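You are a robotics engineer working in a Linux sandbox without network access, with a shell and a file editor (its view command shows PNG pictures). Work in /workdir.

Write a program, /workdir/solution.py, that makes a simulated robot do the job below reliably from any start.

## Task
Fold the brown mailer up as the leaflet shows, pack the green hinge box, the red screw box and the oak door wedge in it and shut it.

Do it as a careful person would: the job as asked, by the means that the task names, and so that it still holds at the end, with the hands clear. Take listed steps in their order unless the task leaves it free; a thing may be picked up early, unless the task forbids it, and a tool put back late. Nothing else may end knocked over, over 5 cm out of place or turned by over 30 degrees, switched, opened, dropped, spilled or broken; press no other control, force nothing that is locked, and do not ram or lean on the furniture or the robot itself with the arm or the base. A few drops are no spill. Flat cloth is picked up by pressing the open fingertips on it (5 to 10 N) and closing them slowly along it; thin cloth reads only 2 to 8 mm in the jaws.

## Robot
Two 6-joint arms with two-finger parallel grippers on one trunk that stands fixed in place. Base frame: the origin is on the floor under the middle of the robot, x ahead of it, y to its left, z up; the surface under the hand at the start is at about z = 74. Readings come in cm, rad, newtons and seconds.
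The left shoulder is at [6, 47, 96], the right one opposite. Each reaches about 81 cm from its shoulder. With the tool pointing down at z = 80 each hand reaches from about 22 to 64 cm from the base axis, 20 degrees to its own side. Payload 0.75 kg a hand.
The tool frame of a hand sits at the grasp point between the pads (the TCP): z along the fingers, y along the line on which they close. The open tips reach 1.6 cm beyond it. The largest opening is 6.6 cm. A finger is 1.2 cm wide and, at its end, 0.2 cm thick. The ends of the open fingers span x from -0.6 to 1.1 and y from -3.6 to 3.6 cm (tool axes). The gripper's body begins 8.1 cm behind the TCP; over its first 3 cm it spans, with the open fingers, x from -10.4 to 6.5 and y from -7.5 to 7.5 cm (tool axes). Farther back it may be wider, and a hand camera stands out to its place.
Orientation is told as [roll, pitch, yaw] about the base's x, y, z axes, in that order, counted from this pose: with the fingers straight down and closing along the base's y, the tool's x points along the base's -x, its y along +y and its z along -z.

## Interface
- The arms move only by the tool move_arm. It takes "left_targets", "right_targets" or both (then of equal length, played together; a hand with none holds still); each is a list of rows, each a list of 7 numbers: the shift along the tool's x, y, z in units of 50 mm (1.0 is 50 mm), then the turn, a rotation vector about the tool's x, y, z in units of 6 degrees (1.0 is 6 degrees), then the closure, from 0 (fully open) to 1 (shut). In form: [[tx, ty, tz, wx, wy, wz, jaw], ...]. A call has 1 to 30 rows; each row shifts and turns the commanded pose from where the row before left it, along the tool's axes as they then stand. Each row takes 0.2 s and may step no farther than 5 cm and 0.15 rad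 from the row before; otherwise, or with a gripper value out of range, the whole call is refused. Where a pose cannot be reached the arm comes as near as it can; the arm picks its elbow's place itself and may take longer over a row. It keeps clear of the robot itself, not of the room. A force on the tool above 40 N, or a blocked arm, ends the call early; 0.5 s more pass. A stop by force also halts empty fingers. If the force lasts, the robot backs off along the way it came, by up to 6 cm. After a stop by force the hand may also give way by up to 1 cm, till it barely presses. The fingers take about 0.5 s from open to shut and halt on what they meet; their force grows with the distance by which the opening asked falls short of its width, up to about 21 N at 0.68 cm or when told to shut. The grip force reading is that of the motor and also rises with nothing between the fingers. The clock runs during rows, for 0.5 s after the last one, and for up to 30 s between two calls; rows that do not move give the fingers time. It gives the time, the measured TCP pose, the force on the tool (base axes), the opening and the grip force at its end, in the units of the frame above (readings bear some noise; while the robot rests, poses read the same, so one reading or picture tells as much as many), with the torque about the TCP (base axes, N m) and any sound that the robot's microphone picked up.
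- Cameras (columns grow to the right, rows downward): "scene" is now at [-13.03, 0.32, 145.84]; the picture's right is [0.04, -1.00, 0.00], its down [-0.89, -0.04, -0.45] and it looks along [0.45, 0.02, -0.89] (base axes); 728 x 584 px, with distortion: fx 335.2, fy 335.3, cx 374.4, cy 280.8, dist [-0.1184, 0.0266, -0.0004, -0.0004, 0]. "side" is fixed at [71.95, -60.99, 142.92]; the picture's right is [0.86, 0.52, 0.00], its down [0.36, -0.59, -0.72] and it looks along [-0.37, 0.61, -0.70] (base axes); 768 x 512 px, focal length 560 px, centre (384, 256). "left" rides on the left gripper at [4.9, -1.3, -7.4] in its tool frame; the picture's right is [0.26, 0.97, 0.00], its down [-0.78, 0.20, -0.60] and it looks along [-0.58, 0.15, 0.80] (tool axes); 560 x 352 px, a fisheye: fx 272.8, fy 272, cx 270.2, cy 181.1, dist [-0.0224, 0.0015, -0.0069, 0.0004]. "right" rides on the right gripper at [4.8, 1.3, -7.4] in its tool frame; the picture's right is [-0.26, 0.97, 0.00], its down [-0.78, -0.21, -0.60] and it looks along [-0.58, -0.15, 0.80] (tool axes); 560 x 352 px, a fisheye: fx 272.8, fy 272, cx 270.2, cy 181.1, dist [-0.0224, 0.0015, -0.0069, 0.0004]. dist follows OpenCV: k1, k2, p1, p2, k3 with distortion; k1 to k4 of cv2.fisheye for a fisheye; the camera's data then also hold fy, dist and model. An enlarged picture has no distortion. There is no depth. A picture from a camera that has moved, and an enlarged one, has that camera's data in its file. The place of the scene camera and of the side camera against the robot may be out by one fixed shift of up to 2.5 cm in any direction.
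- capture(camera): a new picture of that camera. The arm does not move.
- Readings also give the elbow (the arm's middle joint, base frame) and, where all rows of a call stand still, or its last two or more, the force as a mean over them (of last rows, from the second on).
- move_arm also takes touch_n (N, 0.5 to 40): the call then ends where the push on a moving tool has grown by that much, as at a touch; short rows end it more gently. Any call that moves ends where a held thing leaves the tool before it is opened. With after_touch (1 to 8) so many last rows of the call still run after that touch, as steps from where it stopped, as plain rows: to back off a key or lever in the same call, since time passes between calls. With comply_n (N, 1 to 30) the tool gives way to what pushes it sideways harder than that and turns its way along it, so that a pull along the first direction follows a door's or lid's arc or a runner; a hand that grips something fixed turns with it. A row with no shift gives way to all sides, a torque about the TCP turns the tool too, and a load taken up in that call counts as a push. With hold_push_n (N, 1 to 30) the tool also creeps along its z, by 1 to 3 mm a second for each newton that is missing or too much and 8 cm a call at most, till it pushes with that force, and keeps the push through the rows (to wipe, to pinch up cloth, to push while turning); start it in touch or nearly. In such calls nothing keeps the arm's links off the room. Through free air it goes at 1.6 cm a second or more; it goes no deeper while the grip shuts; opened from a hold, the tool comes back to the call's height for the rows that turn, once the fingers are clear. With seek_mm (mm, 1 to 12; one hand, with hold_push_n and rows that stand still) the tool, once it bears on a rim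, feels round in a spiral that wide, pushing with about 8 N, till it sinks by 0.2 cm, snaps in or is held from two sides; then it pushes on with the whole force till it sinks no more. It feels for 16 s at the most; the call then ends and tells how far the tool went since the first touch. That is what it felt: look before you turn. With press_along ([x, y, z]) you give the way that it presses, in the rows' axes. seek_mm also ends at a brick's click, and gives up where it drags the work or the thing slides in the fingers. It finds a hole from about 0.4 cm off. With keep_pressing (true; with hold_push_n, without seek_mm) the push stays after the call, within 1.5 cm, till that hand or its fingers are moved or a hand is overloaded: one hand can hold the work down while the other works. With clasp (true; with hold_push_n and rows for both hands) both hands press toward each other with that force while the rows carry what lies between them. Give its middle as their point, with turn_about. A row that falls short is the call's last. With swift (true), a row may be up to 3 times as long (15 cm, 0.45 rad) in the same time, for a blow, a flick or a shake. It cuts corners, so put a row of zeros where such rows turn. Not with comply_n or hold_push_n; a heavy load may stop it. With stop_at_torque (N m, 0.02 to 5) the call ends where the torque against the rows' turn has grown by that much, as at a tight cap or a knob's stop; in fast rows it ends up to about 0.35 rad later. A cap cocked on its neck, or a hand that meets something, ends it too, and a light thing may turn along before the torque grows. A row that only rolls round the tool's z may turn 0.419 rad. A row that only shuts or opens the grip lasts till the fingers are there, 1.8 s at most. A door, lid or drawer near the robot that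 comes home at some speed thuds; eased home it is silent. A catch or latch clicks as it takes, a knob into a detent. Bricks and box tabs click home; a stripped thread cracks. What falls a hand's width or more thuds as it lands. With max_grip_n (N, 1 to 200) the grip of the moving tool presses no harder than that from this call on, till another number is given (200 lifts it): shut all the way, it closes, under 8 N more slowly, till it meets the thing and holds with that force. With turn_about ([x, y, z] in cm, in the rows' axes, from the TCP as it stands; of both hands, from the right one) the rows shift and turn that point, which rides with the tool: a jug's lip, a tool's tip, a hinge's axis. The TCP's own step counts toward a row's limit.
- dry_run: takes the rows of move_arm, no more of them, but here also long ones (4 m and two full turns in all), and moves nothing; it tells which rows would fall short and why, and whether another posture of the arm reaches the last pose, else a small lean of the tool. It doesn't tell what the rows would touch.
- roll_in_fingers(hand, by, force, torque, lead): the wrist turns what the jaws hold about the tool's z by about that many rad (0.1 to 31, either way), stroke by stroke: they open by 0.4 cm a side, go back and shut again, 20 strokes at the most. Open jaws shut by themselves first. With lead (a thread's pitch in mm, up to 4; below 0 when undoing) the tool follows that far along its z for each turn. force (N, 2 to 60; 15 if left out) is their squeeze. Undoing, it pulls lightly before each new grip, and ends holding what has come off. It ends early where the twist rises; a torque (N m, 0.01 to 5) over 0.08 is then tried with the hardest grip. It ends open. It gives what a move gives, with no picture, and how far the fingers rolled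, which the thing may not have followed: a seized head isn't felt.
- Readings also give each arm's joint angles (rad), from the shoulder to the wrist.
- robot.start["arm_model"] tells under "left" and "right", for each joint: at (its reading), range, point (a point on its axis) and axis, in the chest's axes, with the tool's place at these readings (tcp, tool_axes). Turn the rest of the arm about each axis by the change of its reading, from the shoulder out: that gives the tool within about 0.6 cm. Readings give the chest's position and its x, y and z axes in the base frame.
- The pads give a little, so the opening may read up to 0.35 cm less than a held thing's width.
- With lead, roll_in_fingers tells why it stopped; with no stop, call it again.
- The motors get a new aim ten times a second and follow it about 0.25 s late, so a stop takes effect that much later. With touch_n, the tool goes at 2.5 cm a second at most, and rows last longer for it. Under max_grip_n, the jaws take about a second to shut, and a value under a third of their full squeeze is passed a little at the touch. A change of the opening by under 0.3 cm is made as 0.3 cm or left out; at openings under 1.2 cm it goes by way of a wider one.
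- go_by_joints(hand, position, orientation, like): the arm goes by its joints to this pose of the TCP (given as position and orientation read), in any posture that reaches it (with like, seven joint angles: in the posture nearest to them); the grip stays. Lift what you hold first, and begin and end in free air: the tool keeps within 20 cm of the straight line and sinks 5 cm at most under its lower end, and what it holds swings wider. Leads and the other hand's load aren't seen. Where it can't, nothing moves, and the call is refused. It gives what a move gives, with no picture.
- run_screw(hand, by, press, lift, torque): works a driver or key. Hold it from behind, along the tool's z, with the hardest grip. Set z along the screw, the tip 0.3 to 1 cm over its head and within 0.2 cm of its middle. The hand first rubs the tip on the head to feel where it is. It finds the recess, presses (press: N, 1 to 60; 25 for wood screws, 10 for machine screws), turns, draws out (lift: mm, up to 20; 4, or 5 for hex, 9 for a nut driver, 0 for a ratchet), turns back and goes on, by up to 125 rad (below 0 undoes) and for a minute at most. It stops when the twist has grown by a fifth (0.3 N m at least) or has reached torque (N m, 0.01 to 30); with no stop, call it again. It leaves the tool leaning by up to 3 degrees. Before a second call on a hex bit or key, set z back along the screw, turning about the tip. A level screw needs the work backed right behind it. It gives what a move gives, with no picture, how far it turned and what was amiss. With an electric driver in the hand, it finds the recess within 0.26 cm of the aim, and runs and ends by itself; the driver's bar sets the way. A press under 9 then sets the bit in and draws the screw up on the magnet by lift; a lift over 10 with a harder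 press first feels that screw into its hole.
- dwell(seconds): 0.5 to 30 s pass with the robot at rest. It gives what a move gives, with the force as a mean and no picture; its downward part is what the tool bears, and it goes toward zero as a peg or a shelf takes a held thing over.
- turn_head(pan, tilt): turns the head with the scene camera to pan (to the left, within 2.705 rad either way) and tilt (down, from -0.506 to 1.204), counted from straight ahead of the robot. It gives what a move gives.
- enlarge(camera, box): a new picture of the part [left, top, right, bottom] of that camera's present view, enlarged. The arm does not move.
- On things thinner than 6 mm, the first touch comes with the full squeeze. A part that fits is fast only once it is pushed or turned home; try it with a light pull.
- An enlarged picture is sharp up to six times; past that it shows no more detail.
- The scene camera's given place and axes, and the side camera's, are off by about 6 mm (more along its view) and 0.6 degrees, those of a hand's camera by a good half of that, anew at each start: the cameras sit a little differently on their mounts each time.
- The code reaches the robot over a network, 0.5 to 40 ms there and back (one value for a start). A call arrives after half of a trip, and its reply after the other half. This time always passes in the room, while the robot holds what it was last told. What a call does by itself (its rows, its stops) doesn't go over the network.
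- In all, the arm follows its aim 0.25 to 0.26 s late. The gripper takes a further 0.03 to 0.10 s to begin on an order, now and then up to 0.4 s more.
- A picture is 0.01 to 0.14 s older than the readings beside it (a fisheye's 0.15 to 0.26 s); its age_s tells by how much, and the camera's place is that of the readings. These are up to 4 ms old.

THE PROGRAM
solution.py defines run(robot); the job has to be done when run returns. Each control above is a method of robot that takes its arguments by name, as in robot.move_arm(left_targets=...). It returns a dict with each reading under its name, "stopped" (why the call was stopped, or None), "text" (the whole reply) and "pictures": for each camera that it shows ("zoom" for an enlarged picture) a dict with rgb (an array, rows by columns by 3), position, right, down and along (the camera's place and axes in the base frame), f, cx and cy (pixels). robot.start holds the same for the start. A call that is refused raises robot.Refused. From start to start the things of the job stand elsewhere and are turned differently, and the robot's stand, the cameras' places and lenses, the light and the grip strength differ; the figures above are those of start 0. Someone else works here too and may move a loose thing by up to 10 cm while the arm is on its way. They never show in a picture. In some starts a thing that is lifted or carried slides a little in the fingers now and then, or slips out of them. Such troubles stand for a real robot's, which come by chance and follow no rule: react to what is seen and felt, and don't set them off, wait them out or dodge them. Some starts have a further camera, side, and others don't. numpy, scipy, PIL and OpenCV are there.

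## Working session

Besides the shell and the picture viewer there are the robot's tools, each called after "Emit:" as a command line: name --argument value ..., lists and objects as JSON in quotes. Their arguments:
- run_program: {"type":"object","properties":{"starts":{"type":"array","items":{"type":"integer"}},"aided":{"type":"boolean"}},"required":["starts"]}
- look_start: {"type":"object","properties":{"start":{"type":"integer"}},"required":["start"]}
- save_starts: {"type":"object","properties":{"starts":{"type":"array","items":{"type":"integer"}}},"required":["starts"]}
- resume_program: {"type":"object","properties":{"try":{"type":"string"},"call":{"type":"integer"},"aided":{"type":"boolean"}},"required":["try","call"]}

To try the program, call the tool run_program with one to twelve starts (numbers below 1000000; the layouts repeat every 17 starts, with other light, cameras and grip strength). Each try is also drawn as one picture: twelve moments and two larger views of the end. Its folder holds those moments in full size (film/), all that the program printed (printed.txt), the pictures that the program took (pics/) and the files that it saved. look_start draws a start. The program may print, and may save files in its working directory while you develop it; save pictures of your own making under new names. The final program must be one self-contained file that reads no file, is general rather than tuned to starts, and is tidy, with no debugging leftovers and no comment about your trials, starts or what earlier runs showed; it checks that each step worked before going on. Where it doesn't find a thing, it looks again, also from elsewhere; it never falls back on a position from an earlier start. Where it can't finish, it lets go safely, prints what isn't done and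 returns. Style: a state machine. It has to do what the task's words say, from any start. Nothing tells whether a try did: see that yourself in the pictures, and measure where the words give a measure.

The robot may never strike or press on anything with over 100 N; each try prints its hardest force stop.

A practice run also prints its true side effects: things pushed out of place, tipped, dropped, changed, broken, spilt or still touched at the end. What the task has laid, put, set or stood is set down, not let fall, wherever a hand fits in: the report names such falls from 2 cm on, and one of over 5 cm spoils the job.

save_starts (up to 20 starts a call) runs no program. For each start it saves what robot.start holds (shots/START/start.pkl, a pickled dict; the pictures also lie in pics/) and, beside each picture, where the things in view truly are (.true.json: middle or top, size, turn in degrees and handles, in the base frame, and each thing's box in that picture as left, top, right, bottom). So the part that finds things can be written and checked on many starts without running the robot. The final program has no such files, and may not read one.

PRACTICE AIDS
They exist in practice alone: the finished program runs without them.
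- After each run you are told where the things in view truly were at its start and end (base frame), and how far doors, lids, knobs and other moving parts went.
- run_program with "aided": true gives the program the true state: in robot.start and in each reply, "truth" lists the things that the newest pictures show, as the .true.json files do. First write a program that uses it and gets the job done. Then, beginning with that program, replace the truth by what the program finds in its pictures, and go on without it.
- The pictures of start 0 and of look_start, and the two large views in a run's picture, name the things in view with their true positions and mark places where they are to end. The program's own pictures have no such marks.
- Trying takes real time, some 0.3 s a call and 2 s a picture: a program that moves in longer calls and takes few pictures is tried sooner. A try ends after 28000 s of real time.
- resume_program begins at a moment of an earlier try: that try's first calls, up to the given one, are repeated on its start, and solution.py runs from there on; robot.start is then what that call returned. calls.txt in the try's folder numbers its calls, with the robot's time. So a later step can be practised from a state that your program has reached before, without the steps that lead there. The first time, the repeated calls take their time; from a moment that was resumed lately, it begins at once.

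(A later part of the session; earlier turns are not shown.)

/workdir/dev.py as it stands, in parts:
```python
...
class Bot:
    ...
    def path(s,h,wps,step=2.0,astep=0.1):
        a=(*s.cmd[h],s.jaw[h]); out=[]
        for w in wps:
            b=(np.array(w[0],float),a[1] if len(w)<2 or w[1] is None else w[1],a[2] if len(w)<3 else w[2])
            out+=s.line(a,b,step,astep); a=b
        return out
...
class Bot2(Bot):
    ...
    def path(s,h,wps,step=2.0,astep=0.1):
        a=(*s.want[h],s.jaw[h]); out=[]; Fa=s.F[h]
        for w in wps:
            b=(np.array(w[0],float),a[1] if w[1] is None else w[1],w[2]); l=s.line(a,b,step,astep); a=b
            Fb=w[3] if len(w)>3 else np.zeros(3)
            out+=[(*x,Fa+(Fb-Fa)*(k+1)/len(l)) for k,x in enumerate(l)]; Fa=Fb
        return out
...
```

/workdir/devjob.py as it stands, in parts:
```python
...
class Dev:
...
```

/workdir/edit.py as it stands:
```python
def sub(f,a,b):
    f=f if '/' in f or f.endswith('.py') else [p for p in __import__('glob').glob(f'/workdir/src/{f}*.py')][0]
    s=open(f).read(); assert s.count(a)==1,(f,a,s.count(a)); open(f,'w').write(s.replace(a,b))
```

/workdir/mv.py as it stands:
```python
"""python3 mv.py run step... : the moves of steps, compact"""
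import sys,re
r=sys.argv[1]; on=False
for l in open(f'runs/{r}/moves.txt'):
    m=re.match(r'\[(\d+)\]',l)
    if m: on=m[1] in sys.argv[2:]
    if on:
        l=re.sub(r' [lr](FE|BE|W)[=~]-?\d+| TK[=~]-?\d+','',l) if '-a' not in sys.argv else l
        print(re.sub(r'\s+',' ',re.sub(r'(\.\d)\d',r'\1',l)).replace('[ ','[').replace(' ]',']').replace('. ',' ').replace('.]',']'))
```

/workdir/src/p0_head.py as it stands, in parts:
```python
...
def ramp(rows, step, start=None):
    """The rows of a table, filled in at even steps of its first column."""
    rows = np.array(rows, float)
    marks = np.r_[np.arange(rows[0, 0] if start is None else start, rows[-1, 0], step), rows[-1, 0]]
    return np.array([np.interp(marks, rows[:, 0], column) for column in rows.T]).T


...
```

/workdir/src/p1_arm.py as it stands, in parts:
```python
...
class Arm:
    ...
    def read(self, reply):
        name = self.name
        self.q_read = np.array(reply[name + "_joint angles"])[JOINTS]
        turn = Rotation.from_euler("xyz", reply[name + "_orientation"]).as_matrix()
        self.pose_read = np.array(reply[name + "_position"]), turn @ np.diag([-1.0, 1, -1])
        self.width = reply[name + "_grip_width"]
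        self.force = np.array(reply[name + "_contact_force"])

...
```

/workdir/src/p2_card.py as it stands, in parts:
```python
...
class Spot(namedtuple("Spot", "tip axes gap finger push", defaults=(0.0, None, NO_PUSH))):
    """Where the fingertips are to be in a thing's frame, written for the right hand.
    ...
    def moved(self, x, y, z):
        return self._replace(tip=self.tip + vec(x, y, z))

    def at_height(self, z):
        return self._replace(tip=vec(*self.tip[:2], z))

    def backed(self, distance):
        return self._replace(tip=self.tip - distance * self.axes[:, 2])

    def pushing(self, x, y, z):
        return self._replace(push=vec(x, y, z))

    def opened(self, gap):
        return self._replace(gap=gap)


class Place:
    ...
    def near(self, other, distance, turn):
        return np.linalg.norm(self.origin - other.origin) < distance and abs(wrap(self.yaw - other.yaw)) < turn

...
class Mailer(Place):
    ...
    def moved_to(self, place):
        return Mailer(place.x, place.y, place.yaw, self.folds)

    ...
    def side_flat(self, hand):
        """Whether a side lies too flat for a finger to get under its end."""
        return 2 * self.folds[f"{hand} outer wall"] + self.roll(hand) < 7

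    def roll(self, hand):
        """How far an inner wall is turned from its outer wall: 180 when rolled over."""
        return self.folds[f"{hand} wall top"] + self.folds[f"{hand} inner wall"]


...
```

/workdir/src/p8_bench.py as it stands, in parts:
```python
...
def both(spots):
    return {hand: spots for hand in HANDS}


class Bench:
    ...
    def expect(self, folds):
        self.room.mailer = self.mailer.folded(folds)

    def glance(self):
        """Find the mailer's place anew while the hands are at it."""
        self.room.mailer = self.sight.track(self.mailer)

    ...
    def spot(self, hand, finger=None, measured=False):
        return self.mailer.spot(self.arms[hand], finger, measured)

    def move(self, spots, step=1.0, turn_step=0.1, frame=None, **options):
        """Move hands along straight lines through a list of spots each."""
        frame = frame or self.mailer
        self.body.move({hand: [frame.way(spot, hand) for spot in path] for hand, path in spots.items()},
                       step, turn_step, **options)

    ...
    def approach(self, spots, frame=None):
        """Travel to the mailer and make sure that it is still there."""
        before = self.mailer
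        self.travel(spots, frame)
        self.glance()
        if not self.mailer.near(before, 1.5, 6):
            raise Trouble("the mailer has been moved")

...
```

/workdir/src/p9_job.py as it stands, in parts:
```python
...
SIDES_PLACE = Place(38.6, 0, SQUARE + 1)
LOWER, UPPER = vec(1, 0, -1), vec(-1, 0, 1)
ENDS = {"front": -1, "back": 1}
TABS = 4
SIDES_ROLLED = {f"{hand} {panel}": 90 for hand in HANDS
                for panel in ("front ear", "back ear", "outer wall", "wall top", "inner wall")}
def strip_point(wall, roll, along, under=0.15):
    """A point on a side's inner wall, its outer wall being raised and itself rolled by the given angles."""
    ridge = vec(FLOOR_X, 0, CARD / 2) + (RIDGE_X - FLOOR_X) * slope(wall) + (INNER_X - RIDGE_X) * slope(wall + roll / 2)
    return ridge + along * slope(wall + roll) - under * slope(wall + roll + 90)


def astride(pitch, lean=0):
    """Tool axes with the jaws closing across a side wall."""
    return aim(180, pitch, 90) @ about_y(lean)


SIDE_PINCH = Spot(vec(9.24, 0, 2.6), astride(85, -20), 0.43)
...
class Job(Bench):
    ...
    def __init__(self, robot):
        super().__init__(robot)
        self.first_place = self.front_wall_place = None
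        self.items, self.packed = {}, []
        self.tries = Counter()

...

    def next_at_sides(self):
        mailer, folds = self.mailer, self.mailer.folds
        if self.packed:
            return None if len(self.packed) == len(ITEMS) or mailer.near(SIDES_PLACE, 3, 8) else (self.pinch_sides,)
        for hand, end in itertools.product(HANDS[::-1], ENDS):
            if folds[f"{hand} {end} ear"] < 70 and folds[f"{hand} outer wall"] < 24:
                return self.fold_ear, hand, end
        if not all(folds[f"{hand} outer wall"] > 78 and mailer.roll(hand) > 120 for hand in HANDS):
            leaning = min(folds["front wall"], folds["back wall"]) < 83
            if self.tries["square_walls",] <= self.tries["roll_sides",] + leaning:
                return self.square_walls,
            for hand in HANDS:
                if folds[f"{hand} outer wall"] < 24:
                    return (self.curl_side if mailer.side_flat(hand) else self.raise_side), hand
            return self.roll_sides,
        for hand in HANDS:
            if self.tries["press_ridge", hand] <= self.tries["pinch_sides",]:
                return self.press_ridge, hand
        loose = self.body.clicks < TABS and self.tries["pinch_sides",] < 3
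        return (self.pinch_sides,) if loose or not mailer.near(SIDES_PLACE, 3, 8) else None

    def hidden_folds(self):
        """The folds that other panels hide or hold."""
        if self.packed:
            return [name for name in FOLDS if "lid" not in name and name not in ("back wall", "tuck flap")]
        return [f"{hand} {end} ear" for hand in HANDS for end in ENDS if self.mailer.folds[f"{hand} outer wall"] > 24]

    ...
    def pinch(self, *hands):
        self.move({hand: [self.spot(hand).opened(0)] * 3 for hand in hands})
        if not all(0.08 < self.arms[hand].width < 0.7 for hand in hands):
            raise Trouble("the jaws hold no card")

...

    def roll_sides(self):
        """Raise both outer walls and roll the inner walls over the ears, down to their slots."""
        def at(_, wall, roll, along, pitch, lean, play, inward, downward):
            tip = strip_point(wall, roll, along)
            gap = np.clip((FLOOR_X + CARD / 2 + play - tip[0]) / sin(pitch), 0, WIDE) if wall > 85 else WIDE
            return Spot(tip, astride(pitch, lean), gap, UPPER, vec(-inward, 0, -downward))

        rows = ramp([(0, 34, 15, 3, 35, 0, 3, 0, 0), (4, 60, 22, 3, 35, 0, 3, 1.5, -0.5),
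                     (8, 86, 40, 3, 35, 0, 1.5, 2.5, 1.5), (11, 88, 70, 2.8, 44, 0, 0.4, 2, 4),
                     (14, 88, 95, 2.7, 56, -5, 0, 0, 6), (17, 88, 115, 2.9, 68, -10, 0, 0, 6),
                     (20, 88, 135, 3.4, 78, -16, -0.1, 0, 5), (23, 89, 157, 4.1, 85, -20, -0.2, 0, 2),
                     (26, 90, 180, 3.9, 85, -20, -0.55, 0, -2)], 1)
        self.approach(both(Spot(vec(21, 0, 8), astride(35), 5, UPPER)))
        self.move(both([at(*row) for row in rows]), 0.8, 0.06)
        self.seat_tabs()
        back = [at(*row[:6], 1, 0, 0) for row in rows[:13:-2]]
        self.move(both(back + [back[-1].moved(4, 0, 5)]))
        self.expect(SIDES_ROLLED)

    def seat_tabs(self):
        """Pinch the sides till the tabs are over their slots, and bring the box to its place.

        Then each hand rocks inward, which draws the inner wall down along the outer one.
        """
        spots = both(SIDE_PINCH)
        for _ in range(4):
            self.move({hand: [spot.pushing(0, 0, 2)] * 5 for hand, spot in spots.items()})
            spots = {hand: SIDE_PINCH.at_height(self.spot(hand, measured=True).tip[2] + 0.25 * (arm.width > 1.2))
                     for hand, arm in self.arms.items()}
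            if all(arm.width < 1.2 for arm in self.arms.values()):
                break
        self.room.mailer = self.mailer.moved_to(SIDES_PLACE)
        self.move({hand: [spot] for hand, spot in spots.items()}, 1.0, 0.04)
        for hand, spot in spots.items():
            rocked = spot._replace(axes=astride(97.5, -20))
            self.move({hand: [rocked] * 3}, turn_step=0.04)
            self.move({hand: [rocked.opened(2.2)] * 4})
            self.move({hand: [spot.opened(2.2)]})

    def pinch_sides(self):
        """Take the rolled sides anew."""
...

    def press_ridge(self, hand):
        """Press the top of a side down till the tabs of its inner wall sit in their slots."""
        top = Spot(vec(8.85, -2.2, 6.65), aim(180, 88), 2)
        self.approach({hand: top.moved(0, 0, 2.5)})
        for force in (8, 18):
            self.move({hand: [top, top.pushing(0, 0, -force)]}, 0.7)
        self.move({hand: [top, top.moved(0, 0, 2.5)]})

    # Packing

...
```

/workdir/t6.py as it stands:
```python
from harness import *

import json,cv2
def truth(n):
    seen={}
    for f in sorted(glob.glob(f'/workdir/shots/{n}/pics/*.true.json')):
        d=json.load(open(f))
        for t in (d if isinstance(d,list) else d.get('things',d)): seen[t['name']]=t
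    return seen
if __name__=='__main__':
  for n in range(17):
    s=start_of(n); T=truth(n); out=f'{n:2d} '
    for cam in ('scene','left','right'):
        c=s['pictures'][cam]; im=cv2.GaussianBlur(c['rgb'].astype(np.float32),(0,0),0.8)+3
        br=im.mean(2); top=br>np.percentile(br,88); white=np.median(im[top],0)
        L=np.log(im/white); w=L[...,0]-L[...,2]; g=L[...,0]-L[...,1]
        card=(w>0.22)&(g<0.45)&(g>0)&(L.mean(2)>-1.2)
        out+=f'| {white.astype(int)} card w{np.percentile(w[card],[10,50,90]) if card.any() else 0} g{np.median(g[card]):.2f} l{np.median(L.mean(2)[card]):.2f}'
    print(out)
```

```bash
cd /workdir; python3 mv.py 078_start1 30 32 34 -a; ls runs/078_start1 runs/078_start1/film; grep -n "" runs/078_start1/calls.txt | sed -n 1,14p | cut -c1-100
```

```text
[30] roll_sides @564 
 568 l[8.8 -0.0 2.3]<[8.7 0 2.5] F[-2 3 -3] w0.8 r[6 -0.2 6.0]<[8.7 0 2.5] F[-1 -3 18] w3.3 B~85 F~86 lI=105 lT=75 lW~2 lid~-22 rBE=123 rFE=103 rI=112 rT=5 |[37.3, 1.4, 74.1] -84 t0 
 569 l[9.2 0.0 2.2]<[9.2 0 2.6] F[-5 4 -4] w0.8 r[7.8 -0.1 5.6]<[9.2 0 2.6] F[-6 1 15] w3.1 B~85 F~86 lI=106 lT=75 lW~2 lid~-22 rBE=117 rFE=101 rI=128 rT=-10 |[37.2, 1.4, 74.1] -84 t0 
 570 l[9.3 0.0 2.3]<[9.2 0 2.2] F[-1 -1 -0] w0.8 r[8.6 -0.2 6.4]<[9.2 0 5.9] F[-3 1 -3] w1.1 B~85 F~86 lI=104 lT=76 lW~2 lid~-22 rI=134 rT=25 |[36.6, 0.6, 74.6] -84 t3 
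 571 l[9.3 -0.0 2.3]<[9.2 0 2.3] F[3 -3 2] w0.8 r[8.6 -0.2 6.6]<[9.2 0 6.4] F[2 -3 1] w1.0 B~85 F~86 lI=104 lT=76 lW~2 lid~-22 rI=132 rT=29 |[38.4, -0.5, 74.7] -89 t3 
 572 l[9.3 0 2.9]<[9.2 0 2.3] F[3 -2 6] w0.9 B~85 F~86 lI=101 lT=80 lW~2 lid~-22 rI=130 rT=37 |[38.9, -0.6, 75.0] -90 t1 
 573 l[9.3 0.0 2.9]<[9.2 0 2.3] F[0 0 -1] w2.1 B~85 F~86 lI=100 lT=79 lW~2 lid~-22 rI=127 rT=43 |[38.9, -0.6, 75.4] -90 t1 
 574 l[9.6 -0.6 2.1]<[9.2 0 2.3] F[-5 3 -3] w2.1 B~85 F~86 lI=101 lT=79 lW~2 lid~-22 rI=126 rT=45 |[38.9, -0.5, 75.4] -90 t1 
 575 r[8.8 -0.3 6.2]<[9.2 0 6.4] F[5 -3 2] w0.8 B~85 F~86 lI=101 lT=79 lW~2 lid~-22 rI=122 rT=56 |[38.9, -0.6, 74.6] -89 t3 
 576 r[8.9 -0.4 6.3]<[9.2 0 6.4] F[-1 1 1] w2.2 B~85 F~86 lI=101 lT=79 lW~2 lid~-22 rI=102 rO=85 rT=34 |[38.9, -0.5, 74.1] -89 t0 
 577 r[9.1 -0.4 6.2]<[9.2 0 6.4] F[-4 3 1] w2.2 B~85 F~86 lI=101 lT=79 lW~2 lid~-22 rI=101 rO=84 rT=30 |[38.8, -0.4, 74.1] -89 t0 
 578 l[10.4 -0.8 11.6]<[10.6 0 11.9] F[-3 3 -2] w5.0 r[10.8 -0.8 11.8]<[10.6 0 11.9] F[-3 4 -3] w5.0 B~85 F~86 lI=101 lT=79 lW=2 lid~-22 rFE=88 rI=76 rO=52 rT=18 |[39.0, 0.2, 74.1] -90 t0 
[32] roll_sides @603 
 607 l[8.8 -0.2 2.4]<[8.7 0 2.5] F[4 1 -3] w0.8 r[7.0 -0 6.4]<[8.7 0 2.5] F[-2 0 19] w3.4 B~91 F~91 lI=103 lT=77 lW~2 lid~-22 rBE=117 rI=123 rO=82 rT=-7 |[40.5, 1.7, 74.1] -89 t0 
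 608 l[9.3 -0.3 2.4]<[9.2 0 2.6] F[-0 3 -3] w0.8 r[8.7 -0.0 6.1]<[9.2 0 2.6] F[-4 4 17] w3.2 B~91 F~91 lI=103 lT=77 lW~2 lid~-22 rBE=117 rI=123 rO=82 rT=-7 |[40.5, 1.7, 74.1] -89 t0 
 609 l[9.4 -0.2 2.4]<[9.2 0 2.4] F[-4 1 1] w0.8 r[8.2 -0.0 7.4]<[9.2 0 6.3] F[-2 1 -0] w2.9 B~91 F~91 lI=103 lT=77 lW~2 lid~-22 rBE=116 rI=126 rO=83 rT=-10 |[39.6, 0.2, 74.8] -89 t4 
 610 l[9.5 -0.3 2.4]<[9.2 0 2.4] F[-4 0 1] w0.8 r[8.0 -0.0 8.4]<[9.2 0 7.7] F[-3 1 -3] w2.6 B~91 F~91 lI=103 lT=77 lW~2 lid~-22 rBE=113 rI=130 rO=83 rT=-14 |[39.4, -0.1, 75.3] -89 t7 
 611 l[9.5 -0.2 2.5]<[9.2 0 2.4] F[-3 0 -0] w0.8 r[8.0 -0.0 9.1]<[9.2 0 8.6] F[-4 1 -4] w2.4 B~91 F~91 lI=103 lT=77 lW~2 lid~-22 rBE=110 rI=133 rO=82 rT=-16 |[39.3, -0.2, 75.7] -89 t9 
 612 l[9.6 -0.3 2.4]<[9.2 0 2.5] F[-8 1 1] w0.8 r[8.0 -0.1 9.3]<[9.2 0 9.4] F[-8 4 -4] w2.4 B~91 F~91 lI=103 lT=77 lW~2 lid~-22 rBE=108 rI=134 rO=82 rT=-17 |[38.3, -0.9, 75.8] -90 t10 
 613 l[9.6 -0.3 3.4]<[9.2 0 2.5] F[4 -4 6] w1.2 B~91 F~91 lI=102 lT=78 lW~2 lid~-22 rBE=109 rI=128 rO=83 rT=-9 |[38.8, -1.5, 76.1] -91 t6 
 614 l[9.8 -0.1 3.5]<[9.2 0 2.5] F[-3 1 0] w2.2 B~91 F~91 lI=102 lT=78 lW~2 lid~-22 rBE=109 rI=134 rO=85 rT=-16 |[38.7, -1.9, 75.7] -90 t9 
[34] roll_sides @643 
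 648 l[8.8 -0.4 2.2]<[8.7 0 2.5] F[2 2 -1] w0.8 r[7.0 0.0 6.5]<[8.7 0 2.5] F[2 -1 21] w4.4 B~91 F~91 lI=104 lT=77 lW~2 lid~-22 rBE=117 rFE=113 rI=116 rO=72 |[39.8, 2.9, 74.1] -88 t0 
 649 l[9.2 -0.4 2.3]<[9.2 0 2.6] F[1 4 -3] w0.8 r[9.3 -0.0 6.2]<[9.2 0 2.6] F[-2 2 17] w4.2 B~91 F~91 lI=104 lT=77 lW~2 lid~-22 rBE=117 rFE=113 rI=116 rO=73 |[39.8, 2.9, 74.1] -88 t0 
 650 l[9.4 -0.5 2.2]<[9.2 0 2.3] F[3 -1 0] w0.8 r[9.0 -0.1 7.8]<[9.2 0 6.4] F[0 0 2] w3.5 B~91 F~91 lI=104 lT=77 lW~2 lid~-22 rBE=117 rFE=114 rI=117 rO=73 |[39.0, 1.7, 74.9] -88 t5 
 651 l[9.5 -0.4 2.2]<[9.2 0 2.2] F[0 -2 1] w0.8 r[8.7 -0.0 9.0]<[9.2 0 8.0] F[-1 1 -1] w2.9 B~91 F~91 lI=104 lT=77 lW~2 lid~-22 rBE=117 rFE=114 rI=119 rO=74 rT=-2 |[38.8, 1.2, 75.5] -88 t8 
 652 l[9.6 -0.4 2.3]<[9.2 0 2.2] F[-1 -2 0] w0.9 r[8.4 -0.2 10.0]<[9.2 0 9.3] F[-1 1 -2] w2.6 B~91 F~91 lI=104 lT=77 lW~2 lid~-22 rBE=116 rFE=114 rI=122 rO=74 rT=-5 |[38.7, 1.0, 76.0] -88 t11 
 653 l[9.5 -0.5 2.3]<[9.2 0 2.3] F[2 -4 0] w0.9 r[8.3 -0.1 10.3]<[9.2 0 10.2] F[-6 4 -2] w2.5 B~91 F~91 lI=104 lT=77 lW~2 lid~-22 rBE=116 rFE=114 rI=122 rO=75 rT=-6 |[38.3, -0.8, 76.1] -90 t12 
 654 l[9.6 -0.5 3.0]<[9.2 0 2.3] F[4 -3 7] w1.4 B~91 F~91 lI=103 lT=77 lW~2 lid~-22 rBE=122 rI=120 rO=79 rT=-5 |[38.8, -1.5, 76.4] -91 t8 
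 655 l[9.9 -0.2 3.0]<[9.2 0 2.3] F[-2 2 0] w2.2 B~91 F~91 lI=102 lT=77 lW~2 lid~-22 rBE=123 rI=126 rO=81 rT=-11 |[38.6, -1.9, 76.0] -90 t11 
runs/078_start1:
calls.txt
ck_30.pkl
ck_31.pkl
ck_32.pkl
ck_33.pkl
ck_34.pkl
film
film.png
moves.txt
obs_30_001.pkl
obs_30_002.pkl
obs_31_003.pkl
obs_31_004.pkl
obs_31_005.pkl
obs_32_006.pkl
obs_32_007.pkl
obs_33_008.pkl
obs_33_009.pkl
obs_33_010.pkl
obs_34_011.pkl
obs_34_012.pkl
out.txt
pics
printed.txt
solution.py

runs/078_start1/film:
00_894s.png
01_944s.png
02_944s.png
03_994s.png
04_1048s.png
05_1104s.png
06_1104s.png
07_1164s.png
08_1229s.png
09_1296s.png
10_1296s.png
11_1306s.png
1:1 3.4 s move_arm
2:2 4.4 s turn_head
3:3 4.5 s capture
4:4 5.1 s enlarge
5:5 9.9 s move_arm
6:6 10.9 s dwell
7:7 10.9 s capture
8:8 13.6 s move_arm
9:9 14.6 s dwell
10:10 14.6 s capture
11:11 17.2 s move_arm
12:12 18.2 s dwell
13:13 18.2 s capture
14:14 22.2 s move_arm
```

```bash
cd /workdir && export OMP_NUM_THREADS=1 && python3 - <<'E'
from edit import sub
s=open('src/p9_job.py').read()
a=s.index('    def roll_sides(self):'); b=s.index('    def press_ridge(self')
s=s[:a]+'''    def roll_sides(self):
        """Raise the outer walls and roll the inner walls over the ears, down to their slots.

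        A side that is rolled already is only pinched, to hold the box.
        """
        def at(_, wall, roll, along, pitch, lean, play, inward, downward):
            tip = strip_point(wall, roll, along)
            gap = np.clip((FLOOR_X + CARD / 2 + play - tip[0]) / sin(pitch), 0, WIDE) if wall > 85 else WIDE
            return Spot(tip, astride(pitch, lean), gap, UPPER, vec(-inward, 0, -downward))

        rows = ramp([(0, 34, 15, 3, 35, 0, 3, 0, 0), (4, 60, 22, 3, 35, 0, 3, 1.5, -0.5),
                     (8, 86, 40, 3, 35, 0, 1.5, 2.5, 1.5), (11, 88, 70, 2.8, 44, 0, 0.4, 2, 4),
                     (14, 88, 95, 2.7, 56, -5, 0, 0, 6), (17, 88, 115, 2.9, 68, -10, 0, 0, 6),
                     (20, 88, 135, 3.4, 78, -16, -0.1, 0, 5), (23, 89, 157, 4.1, 85, -20, -0.2, 0, 2),
                     (26, 90, 180, 3.9, 85, -20, -0.55, 0, -2)], 1)
        rolled, wide = {hand: self.mailer.rolled(hand) for hand in HANDS}, SIDE_PINCH.opened(4.5)
        self.approach({hand: wide.backed(6.5) if rolled[hand] else Spot(vec(21, 0, 8), astride(35), 5, UPPER)
                       for hand in HANDS})
        for hand in filter(rolled.get, HANDS):
            self.move({hand: [wide]})
            self.move({hand: [SIDE_PINCH] * 4 + [SIDE_PINCH.pushing(0, 0, -14)]})
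        if not all(rolled.values()):
            self.glance()
            self.move({hand: [at(*row) for row in rows] for hand in HANDS if not rolled[hand]}, 0.8, 0.06)
        self.move(both([SIDE_PINCH.pushing(0, 0, 2)] * 5))
        spots = {hand: SIDE_PINCH.at_height(self.spot(hand, measured=True).tip[2]) for hand in HANDS}
        jammed = {hand: arm.width > 1.2 for hand, arm in self.arms.items()}
        if not any(jammed.values()):
            self.room.mailer = self.mailer.moved_to(SIDES_PLACE)
        self.move({hand: [spot] for hand, spot in spots.items()}, 1.0, 0.04)
        back = [at(*row[:6], 1, 0, 0) for row in rows[-3:13:-2]]
        for hand in sorted(HANDS, key=lambda hand: (not jammed[hand], rolled[hand])):
            if not jammed[hand]:
                self.seat_tabs(hand, spots[hand])
            self.move({hand: back + [back[-1].moved(4, 0, 5)]})
        self.expect(SIDES_ROLLED)

    def seat_tabs(self, hand, pinch):
        """Rock the jaws inward on a pinched side, which draws its inner wall down along the outer one."""
        rocked = pinch._replace(axes=astride(97.5, -20))
        self.move({hand: [rocked] * 3}, turn_step=0.04)
        self.move({hand: [rocked.opened(2.2)] * 4})
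        self.move({hand: [pinch.opened(2.2)]})

'''+s[b:]
a=s.index('    def next_at_sides(self):'); b=s.index('    def hidden_folds(self')
s=s[:a]+'''    def next_at_sides(self):
        mailer, folds = self.mailer, self.mailer.folds
        if len(self.packed) == len(ITEMS):
            return None
        for hand, end in itertools.product(HANDS[::-1], ENDS):
            if folds[f"{hand} {end} ear"] < 70 and folds[f"{hand} outer wall"] < 24:
                return self.fold_ear, hand, end
        rolls = self.tries["roll_sides",]
        if not all(map(mailer.rolled, HANDS)):
            lowest = min(folds["front wall"], folds["back wall"])
            if self.tries["square_walls",] <= rolls * (lowest < 87) + (lowest < 83):
                return self.square_walls,
            for hand in HANDS:
                if folds[f"{hand} outer wall"] < 24:
                    return (self.curl_side if mailer.side_flat(hand) else self.raise_side), hand
            return self.roll_sides,
        if self.unpressed:
            return self.press_ridge, self.unpressed[0]
        if self.body.clicks < TABS and rolls < 4 or not mailer.near(SIDES_PLACE, 3, 8):
            return self.roll_sides,
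        return None

'''+s[b:]
open('src/p9_job.py','w').write(s)
sub('p9','''        self.items, self.packed = {}, []
''','''        self.items, self.packed, self.unpressed = {}, [], []
''')
sub('p9','''        self.move({hand: [top, top.moved(0, 0, 2.5)]})
''','''        self.move({hand: [top, top.moved(0, 0, 2.5)]})
        self.unpressed.remove(hand)
''')
sub('p9','''        rolled, wide = {hand''','''        self.unpressed = list(HANDS)
        rolled, wide = {hand''')
sub('p2','''    def roll(self, hand):''','''    def rolled(self, hand):
        return self.folds[f"{hand} outer wall"] > 78 and self.roll(hand) > 120

    def roll(self, hand):''')
E
python3 dry.py 6 | tail -12
cat > solution.py <<'E'
import sys; sys.path.insert(0,'/workdir')
from devjob import *
def run(robot): Dev(robot,ck=('075_start1',30),until=lambda l,k:k>33 or 'pack' in l,tweak=lambda j:setattr(j,'unpressed',[])).run()
E
```

```text
curl_side right 23s cpu0.9 q4min 0.59  
raise_side right 29s cpu0.9 q4min 0.72  
roll_sides 37s cpu1.4 q4min 0.42  
press_ridge left 8s cpu0.4 q4min 0.97  
press_ridge right 8s cpu0.3 q4min 0.97  
pack green hinge box 28s cpu1.9 q4min 0.67  
pack oak door wedge 28s cpu1.9 q4min 0.78  
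pack red screw box 28s cpu1.8 q4min 0.78  
fold_wings 29s cpu1.1 q4min 0.83  
crease_tuck_flap 31s cpu0.9 q4min 0.73  
tuck_in 20s cpu0.8 q4min 0.73  
press_lid 23s cpu0.7 q4min 0.73  
```

Emit:
resume_program --try "075_start1" --call 564 --aided true

```text
start 1: the program ran to its end; ended at 1228 s after 73 calls; force stops 0; side effects: none; picture: runs/079_start1/film.png
truly, at the start (base frame, cm): brown mailer middle [50.9, -0.6, 74.1], turned 88.0 degrees; green hinge box middle [43.8, 22.9, 74.9], turned -96.0 degrees; brown mailer inside top [50.5, -0.6, 74.3], turned 88.0 degrees; red screw box middle [30.9, -27.8, 74.9], turned -154.0 degrees; oak door wedge middle [52.3, -35.0, 74.9], turned 153.0 degrees; brown mailer right lid wing middle [33.7, 10.7, 74.1], turned to 0.0 degrees (shut 90.0, open 0.0); brown mailer right back ear middle [42.5, 11.4, 74.1], turned to 0.0 degrees (shut 90.0, open 0.0); brown mailer lid middle [33.4, -0.1, 74.1], turned to -0.0 degrees (shut 90.0, open 0.0); brown mailer tuck flap middle [25.2, 0.1, 74.1], turned to -0.0 degrees (shut 90.0, open 0.0); brown mailer back wall middle [42.1, -0.4, 74.1], turned to -0.0 degrees (shut 90.0, open 0.0); brown mailer right outer wall middle [51.2, 12.1, 74.1], turned to -0.0 degrees (shut 90.0, open 0.0); brown mailer left inner wall middle [50.3, -20.3, 74.1], turned to 0.0 degrees (shut 90.0, open 0.0); brown mailer right wall top middle [51.3, 15.6, 74.1], turned to 0.0 degrees (shut 90.0, open 0.0); brown mailer left wall top middle [50.4, -16.8, 74.1], turned to 0.0 degrees (shut 90.0, open 0.0); brown mailer right inner wall middle [51.4, 19.0, 74.1], turned to 0.0 degrees (shut 90.0, open 0.0); brown mailer left back ear middle [41.9, -12.1, 74.1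], turned to 0.0 degrees (shut 90.0, open 0.0)
truly, at the end (base frame, cm): brown mailer middle [38.1, -0.2, 74.1], turned -90.0 degrees; green hinge box middle [44.5, 41.5, 74.9], turned 1.0 degrees; brown mailer inside top [38.5, -0.2, 74.3], turned -90.0 degrees; red screw box middle [30.0, -42.0, 74.9], turned 178.0 degrees; oak door wedge middle [52.3, -35.0, 74.9], turned 153.0 degrees; brown mailer right wall top middle [38.1, -13.8, 79.4], turned to 27.3 degrees (shut 90.0, open 0.0); brown mailer right inner wall middle [38.1, -11.2, 81.3], turned to 70.9 degrees (shut 90.0, open 0.0); brown mailer left lid wing middle [45.5, 10.5, 85.6], turned to 2.0 degrees (shut 90.0, open 0.0); brown mailer right lid wing middle [45.5, -11.0, 85.6], turned to 0.6 degrees (shut 90.0, open 0.0); brown mailer right outer wall middle [38.1, -11.8, 76.6], turned to 51.2 degrees (shut 90.0, open 0.0); brown mailer left wall top middle [38.1, 9.0, 80.5], turned to 78.8 degrees (shut 90.0, open 0.0); brown mailer right front ear middle [34.9, -9.5, 77.1], turned to 88.9 degrees (shut 90.0, open 0.0); brown mailer left outer wall middle [38.1, 9.4, 77.3], turned to 89.7 degrees (shut 90.0, open 0.0); brown mailer left inner wall middle [38.1, 8.7, 77.5], turned to 100.4 degrees (shut 90.0, open 0.0); brown mailer right back ear middle [41.1, -9.5, 77.1], turned to 88.7 degrees (shut 90.0, open 0.0); brown mailer left back ear middle [41.1, 9.0, 77.1], turned to 89.5 degrees (shut 90.0, open 0.0)
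truly, parts that move: brown mailer right lid wing turns from 90 (shut) to 0 (open) degrees: 0 at the start, 0 to 0.6 on the way, 0.6 at the end; brown mailer right back ear turns from 90 (shut) to 0 (open) degrees: 0 at the start, 0 to 104.1 on the way, 88.7 at the end; brown mailer lid turns from 90 (shut) to 0 (open) degrees: -0 at the start, -21.9 to -0 on the way, -21.9 at the end; brown mailer tuck flap turns from 90 (shut) to 0 (open) degrees: -0 at the start, -0 to -0 on the way, -0 at the end; brown mailer back wall turns from 90 (shut) to 0 (open) degrees: -0 at the start, -0 to 91.2 on the way, 91.1 at the end; brown mailer right outer wall turns from 90 (shut) to 0 (open) degrees: -0 at the start, -0 to 90.5 on the way, 51.2 at the end; brown mailer left inner wall turns from 90 (shut) to 0 (open) degrees: 0 at the start, 0 to 104.4 on the way, 100.4 at the end; brown mailer right wall top turns from 90 (shut) to 0 (open) degrees: 0 at the start, 0 to 72.7 on the way, 27.3 at the end
  SIGHT [0.34 0.34 2.58]
   * 570 heard click, click
   * 571 stopped in row 4 (right hand): the held thing left the tool; the commanded pose is now the
   * 572 stopped in row 7 (right hand): the held thing left the tool; the commanded pose is now the
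[30] @564 roll_sides t1111: B=90 lid=-26 F=91 lO=89 lI=94 rO=50 rI=53 lFE=90 lBE=90 lW=-2 rFE=90 rBE=90 rW=-1 TK=3 rT=35 lT=79 |[38.4, -0.1, 0] -89 t0
  SIGHT [0.36 0.27 3.44]
   * 594 stopped in row 30 (right hand): the held thing left the tool; the commanded pose is now th
   * 595 stopped in row 4 (right hand): the held thing left the tool; the commanded pose is now the
   * 596 stopped in row 16 (right hand): the held thing left the tool; the commanded pose is now th
[31] @588 roll_sides t1165: B=94 lid=-26 F=91 lO=89 lI=71 rO=49 rI=50 lFE=90 lBE=90 lW=-0 rFE=90 rBE=90 rW=-0 TK=4 rT=28 lT=79 |[38.4, 0.0, 0] -89 t0
  SIGHT [0.25 0.28 2.99]
   * 619 stopped in row 6 (right hand): the held thing left the tool; the commanded pose is now the
   * 620 stopped in row 6 (right hand): the held thing left the tool; the commanded pose is now the
[32] @612 roll_sides t1219: B=95 lid=-28 F=91 lO=89 lI=73 rO=48 rI=50 lFE=90 lBE=90 lW=-1 rFE=90 rBE=90 rW=-2 TK=4 rT=27 lT=79 |[38.5, -0.1, 0] -90 t0
Not done: ('roll_sides',)
```

```bash
cd /workdir; python3 mv.py 079_start1 30 -a
```

```text
[30] roll_sides @564 
 567 l[9.3 0.4 2.4]<[9.2 0 2.6] F[4 -2 3] w4.5 B=83 F=86 lI=104 lT=75 lW=2 lid~-22 rBE~85 rI=65 rO=51 rT=45 |[36.2, 0.6, 74.1] -85 t0 
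 568 l[9.4 0.4 2.3]<[9.2 0 2.6] F[-5 4 19] w0.8 B=83 F=86 lI=103 lT=78 lW=2 lid~-22 rBE~85 rI=65 rO=51 rT=45 |[36.3, 0.6, 74.8] -85 t4 
 573 r[8.5 0.7 4]<[8.7 0 2.5] F[-3 2 2] w0.9 B~83 F~86 lI=100 lT=81 lW~2 lid~-22 rI=121 rT=58 |[36.4, 1.3, 74.2] -82 t0 
 574 l[9.1 0.4 2.5]<[9.2 0 2.6] F[1 0 -4] w0.8 r[9.0 0.7 3.7]<[9.2 0 2.6] F[-1 1 4] w0.8 B~83 F~86 lI=100 lT=81 lW~2 lid~-22 rI=118 rT=61 |[36.3, 1.2, 74.3] -82 t1 
 575 l[9.2 0.5 2.3]<[9.2 0 2.5] F[1 -2 1] w0.9 r[9.0 0.8 3.8]<[9.2 0 3.7] F[-5 4 -0] w0.8 B~83 F~86 lI=100 lT=80 lW~2 lid~-22 rI=118 rT=62 |[37.3, -0.3, 74.3] -90 t1 
 576 r[8.9 0.7 4.0]<[9.2 0 3.7] F[5 -3 4] w0.9 B~83 F~86 lI=100 lT=80 lW~2 lid~-22 rI=108 rT=73 |[37.6, -0.3, 74.4] -89 t1 
 577 r[8.9 0.7 4.0]<[9.2 0 3.7] F[-1 -0 1] w2.2 B~83 F~86 lI=100 lT=80 lW~2 lid~-22 rI=105 rT=64 |[37.6, -0.3, 74.4] -89 t1 
 578 r[8.8 0.5 3.6]<[9.2 0 3.7] F[-5 4 -3] w2.2 B~83 F=91 lI=100 lT=80 lW~2 lid~-22 rI=106 rT=62 |[37.5, -0.3, 74.5] -90 t2 
 579 r[10.2 0.2 11.7]<[10.6 0 11.9] F[-4 4 -2] w4.9 B~83 F~91 lI=100 lT=80 lW~2 lid~-22 rBE=88 rI=69 rO=52 rT=35 |[37.6, -0.4, 74.8] -90 t4 
 580 l[9.2 0.5 2.7]<[9.2 0 2.5] F[5 -2 4] w0.9 B~83 F~91 lI=100 lT=80 lW~2 lid~-22 rBE=88 rI=69 rO=51 rT=35 |[37.9, -0.1, 74.4] -90 t2 
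 581 l[9.4 0.5 2.7]<[9.2 0 2.5] F[-1 1 0] w2.2 B~83 F~91 lI=100 lT=79 lW~2 lid~-22 rBE=88 rI=69 rO=51 rT=35 |[37.9, -0.2, 74.1] -90 t0 
 582 l[9.4 0.0 2.2]<[9.2 0 2.5] F[-5 4 -3] w2.2 B~83 F~91 lI=100 lT=79 lW~2 lid~-22 rBE=88 rI=69 rO=51 rT=35 |[37.9, -0.2, 74.1] -90 t0 
 583 l[10.6 -0.1 11.8]<[10.6 0 11.9] F[-2 3 -2] w5.0 B~83 F~91 lI=100 lT=79 lW=2 lid~-22 rBE~88 rI=69 rO=51 rT=35 |[37.9, -0.2, 74.1] -90 t0 
```

```bash
cd /workdir && export OMP_NUM_THREADS=1 && python3 - <<'E'
from edit import sub
sub('p9','''            self.move({hand: [SIDE_PINCH] * 4 + [SIDE_PINCH.pushing(0, 0, -14)]})
        if not all(rolled.values()):
            self.glance()
''','''            upright = SIDE_PINCH._replace(axes=astride(91, -20))
            self.move({hand: [upright] * 4 + [upright.pushing(0, 0, -14)]})
        if not all(rolled.values()):
''')
sub('p9','''UPPER, vec(-inward, 0, -downward))

        rows''','''UPPER, vec(-inward, 0, -downward))

        again = 7 * (max(map(self.mailer.roll, HANDS)) > 70)
        rows''')
sub('p9','''(20, 88, 135, 3.4, 78, -16, -0.1, 0, 5), (23, 89, 157, 4.1, 85, -20, -0.2, 0, 2),
                     (26, 90, 180, 3.9, 85, -20, -0.55, 0, -2)], 1)''','''(20, 88, 135, 3.4, 78, -16, -0.1, 0, 5), (23, 89, 157, 4.1, 85, -20, -0.2, 0, 2 + again),
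                     (26, 90, 180, 3.9, 85, -20, -0.55, 0, again - 2)], 1)''')
E
cat > solution.py <<'E'
import sys; sys.path.insert(0,'/workdir')
from devjob import *
def run(robot): Dev(robot,ck=('075_start1',30),until=lambda l,k:k>30 or 'pack' in l,tweak=lambda j:setattr(j,'unpressed',[])).run()
E
```

```text
(no output)
```

Emit:
resume_program --try "075_start1" --call 564 --aided true

```text
start 1: the program ran to its end; ended at 1110 s after 22 calls; force stops 0; side effects: none; picture: runs/080_start1/film.png
truly, at the start (base frame, cm): brown mailer middle [50.9, -0.6, 74.1], turned 88.0 degrees; green hinge box middle [43.8, 22.9, 74.9], turned -96.0 degrees; brown mailer inside top [50.5, -0.6, 74.3], turned 88.0 degrees; red screw box middle [30.9, -27.8, 74.9], turned -154.0 degrees; oak door wedge middle [52.3, -35.0, 74.9], turned 153.0 degrees; brown mailer right lid wing middle [33.7, 10.7, 74.1], turned to 0.0 degrees (shut 90.0, open 0.0); brown mailer right back ear middle [42.5, 11.4, 74.1], turned to 0.0 degrees (shut 90.0, open 0.0); brown mailer lid middle [33.4, -0.1, 74.1], turned to -0.0 degrees (shut 90.0, open 0.0); brown mailer tuck flap middle [25.2, 0.1, 74.1], turned to -0.0 degrees (shut 90.0, open 0.0); brown mailer back wall middle [42.1, -0.4, 74.1], turned to -0.0 degrees (shut 90.0, open 0.0); brown mailer right outer wall middle [51.2, 12.1, 74.1], turned to -0.0 degrees (shut 90.0, open 0.0); brown mailer left inner wall middle [50.3, -20.3, 74.1], turned to 0.0 degrees (shut 90.0, open 0.0); brown mailer right wall top middle [51.3, 15.6, 74.1], turned to 0.0 degrees (shut 90.0, open 0.0); brown mailer left wall top middle [50.4, -16.8, 74.1], turned to 0.0 degrees (shut 90.0, open 0.0); brown mailer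 right inner wall middle [51.4, 19.0, 74.1], turned to 0.0 degrees (shut 90.0, open 0.0); brown mailer left back ear middle [41.9, -12.1, 74.1], turned to 0.0 degrees (shut 90.0, open 0.0)
truly, at the end (base frame, cm): brown mailer middle [37.9, -0.2, 74.1], turned -89.0 degrees; green hinge box middle [44.5, 41.5, 74.9], turned 1.0 degrees; brown mailer inside top [38.3, -0.2, 74.3], turned -89.0 degrees; red screw box middle [30.0, -42.0, 74.9], turned 178.0 degrees; oak door wedge middle [52.3, -35.0, 74.9], turned 153.0 degrees; brown mailer left lid wing middle [45.6, 10.7, 85.6], turned to 2.1 degrees (shut 90.0, open 0.0); brown mailer right lid wing middle [45.8, -10.9, 85.6], turned to 0.6 degrees (shut 90.0, open 0.0); brown mailer left wall top middle [37.8, 9.1, 80.5], turned to 79.0 degrees (shut 90.0, open 0.0); brown mailer right wall top middle [37.9, -9.4, 80.5], turned to 78.5 degrees (shut 90.0, open 0.0); brown mailer left outer wall middle [37.8, 9.4, 77.3], turned to 89.6 degrees (shut 90.0, open 0.0); brown mailer right outer wall middle [37.9, -9.8, 77.3], turned to 89.7 degrees (shut 90.0, open 0.0); brown mailer left front ear middle [34.6, 9.1, 77.2], turned to 89.5 degrees (shut 90.0, open 0.0); brown mailer right front ear middle [34.7, -9.4, 77.2], turned to 89.5 degrees (shut 90.0, open 0.0); brown mailer left inner wall middle [37.8, 8.7, 77.5], turned to 100.2 degrees (shut 90.0, open 0.0); brown mailer right inner wall middle [37.9, -9.0, 77.5], turned to 100.7 degrees (shut 90.0, open 0.0); brown mailer lid middle [45.8, -0.1, 85.5], turned to -21.8 degrees (shut 90.0, open 0.0)
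truly, parts that move: brown mailer right lid wing turns from 90 (shut) to 0 (open) degrees: 0 at the start, 0 to 0.6 on the way, 0.6 at the end; brown mailer right back ear turns from 90 (shut) to 0 (open) degrees: 0 at the start, 0 to 90 on the way, 89.5 at the end; brown mailer lid turns from 90 (shut) to 0 (open) degrees: -0 at the start, -21.8 to -0 on the way, -21.8 at the end; brown mailer tuck flap turns from 90 (shut) to 0 (open) degrees: -0 at the start, -0 to -0 on the way, -0 at the end; brown mailer back wall turns from 90 (shut) to 0 (open) degrees: -0 at the start, -0 to 88.6 on the way, 88.6 at the end; brown mailer right outer wall turns from 90 (shut) to 0 (open) degrees: -0 at the start, -0 to 90.4 on the way, 89.7 at the end; brown mailer left inner wall turns from 90 (shut) to 0 (open) degrees: 0 at the start, 0 to 104.4 on the way, 100.2 at the end; brown mailer right wall top turns from 90 (shut) to 0 (open) degrees: 0 at the start, 0 to 79.6 on the way, 78.5 at the end
   * 569 heard click, click
   * 570 stopped in row 3 (right hand): the held thing left the tool; the commanded pose is now the
   * 574 heard click, click
[30] @564 roll_sides t1110: B=91 lid=-26 F=89 lO=89 lI=74 rO=90 rI=75 lFE=90 lBE=90 lW=-1 rFE=90 rBE=90 rW=-1 TK=2 rT=78 lT=79 |[38.3, 0.0, 0] -89 t0
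```

```bash
cd /workdir; python3 mv.py 080_start1 30 -a; grep -h "left the tool" runs/080_start1/printed.txt
```

```text
[30] roll_sides @564 
 567 l[9.3 0.4 2.3]<[9.2 0 2.6] F[4 -2 3] w4.5 B=83 F=86 lI=104 lT=75 lW=2 lid~-22 rBE~85 rI=65 rO=51 rT=45 |[36.2, 0.6, 74.1] -85 t0 
 568 l[9.3 0.5 2.2]<[9.2 0 2.6] F[-5 5 19] w0.8 B=83 F=86 lI=101 lT=79 lW=2 lid~-22 rBE~85 rI=65 rO=51 rT=45 |[36.3, 0.8, 74.1] -84 t0 
 571 r[8.5 -0.9 1.8]<[8.7 0 2.5] F[-9 5 -3] w0.8 B~83 F=89 lI=100 lT=80 lW~2 lid~-22 rI=106 rT=75 |[36.1, 0.9, 74.1] -84 t0 
 572 l[9.3 0.5 2.6]<[9.2 0 2.6] F[-5 3 -3] w0.8 r[8.9 -0.9 2.4]<[9.2 0 2.6] F[-5 2 -3] w0.9 B~83 F=89 lI=101 lT=80 lW~2 lid~-22 rI=107 rT=73 |[36.3, 0.8, 74.8] -83 t1 
 573 l[9.2 0.5 2.5]<[9.2 0 2.6] F[3 -1 2] w0.8 r[8.9 -0.8 2.2]<[9.2 0 2.4] F[3 -4 1] w0.9 B~83 F=89 lI=101 lT=80 lW~2 lid~-22 rI=107 rT=73 |[38.1, -0.1, 74.5] -87 t1 
 574 r[8.9 -0.9 2.4]<[9.2 0 2.4] F[4 -4 4] w0.9 B~83 F=89 lI=101 lT=80 lW~2 lid~-22 rI=101 rT=80 |[38.3, -0.1, 74.6] -86 t2 
 575 r[8.9 -0.5 2.4]<[9.2 0 2.4] F[1 -0 -0] w2.2 B~83 F=89 lI=101 lT=80 lW~2 lid~-22 rI=101 rT=78 |[38.1, -0.1, 74.7] -88 t2 
 576 r[9.4 -0.3 2.0]<[9.2 0 2.4] F[-5 4 -3] w2.2 B=89 F~89 lI=101 lT=80 lW~2 lid~-22 rI=101 rT=78 |[38.0, -0.1, 74.8] -88 t3 
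 577 r[10.6 -0.5 11.6]<[10.6 0 11.9] F[-3 4 -2] w5.0 B~89 F~89 lI=101 lT=80 lW~2 lid~-22 rI=101 rT=78 |[38.0, -0.2, 74.8] -88 t3 
 578 l[9.2 0.6 2.7]<[9.2 0 2.6] F[5 -3 3] w0.8 B~89 F~89 lI=100 lT=80 lW~2 lid~-22 rI=101 rT=78 |[37.8, -0.1, 74.4] -89 t2 
 579 l[9.4 0.5 2.7]<[9.2 0 2.6] F[-1 0 0] w2.2 B~89 F~89 lI=100 lT=79 lW~2 lid~-22 rI=101 rT=78 |[37.9, -0.2, 74.1] -89 t0 
 580 l[9.4 0.0 2.2]<[9.2 0 2.6] F[-5 4 -3] w2.2 B~89 F~89 lI=100 lT=79 lW~2 lid~-22 rI=101 rT=78 |[37.9, -0.2, 74.1] -89 t0 
 581 l[10.7 -0.0 11.8]<[10.6 0 11.9] F[-3 4 -4] w4.9 B~89 F~89 lI=100 lT=79 lW=2 lid~-22 rI=101 rT=78 |[37.9, -0.2, 74.1] -89 t0 
   * 570 stopped in row 3 (right hand): the held thing left the tool; the commanded pose is now the
```

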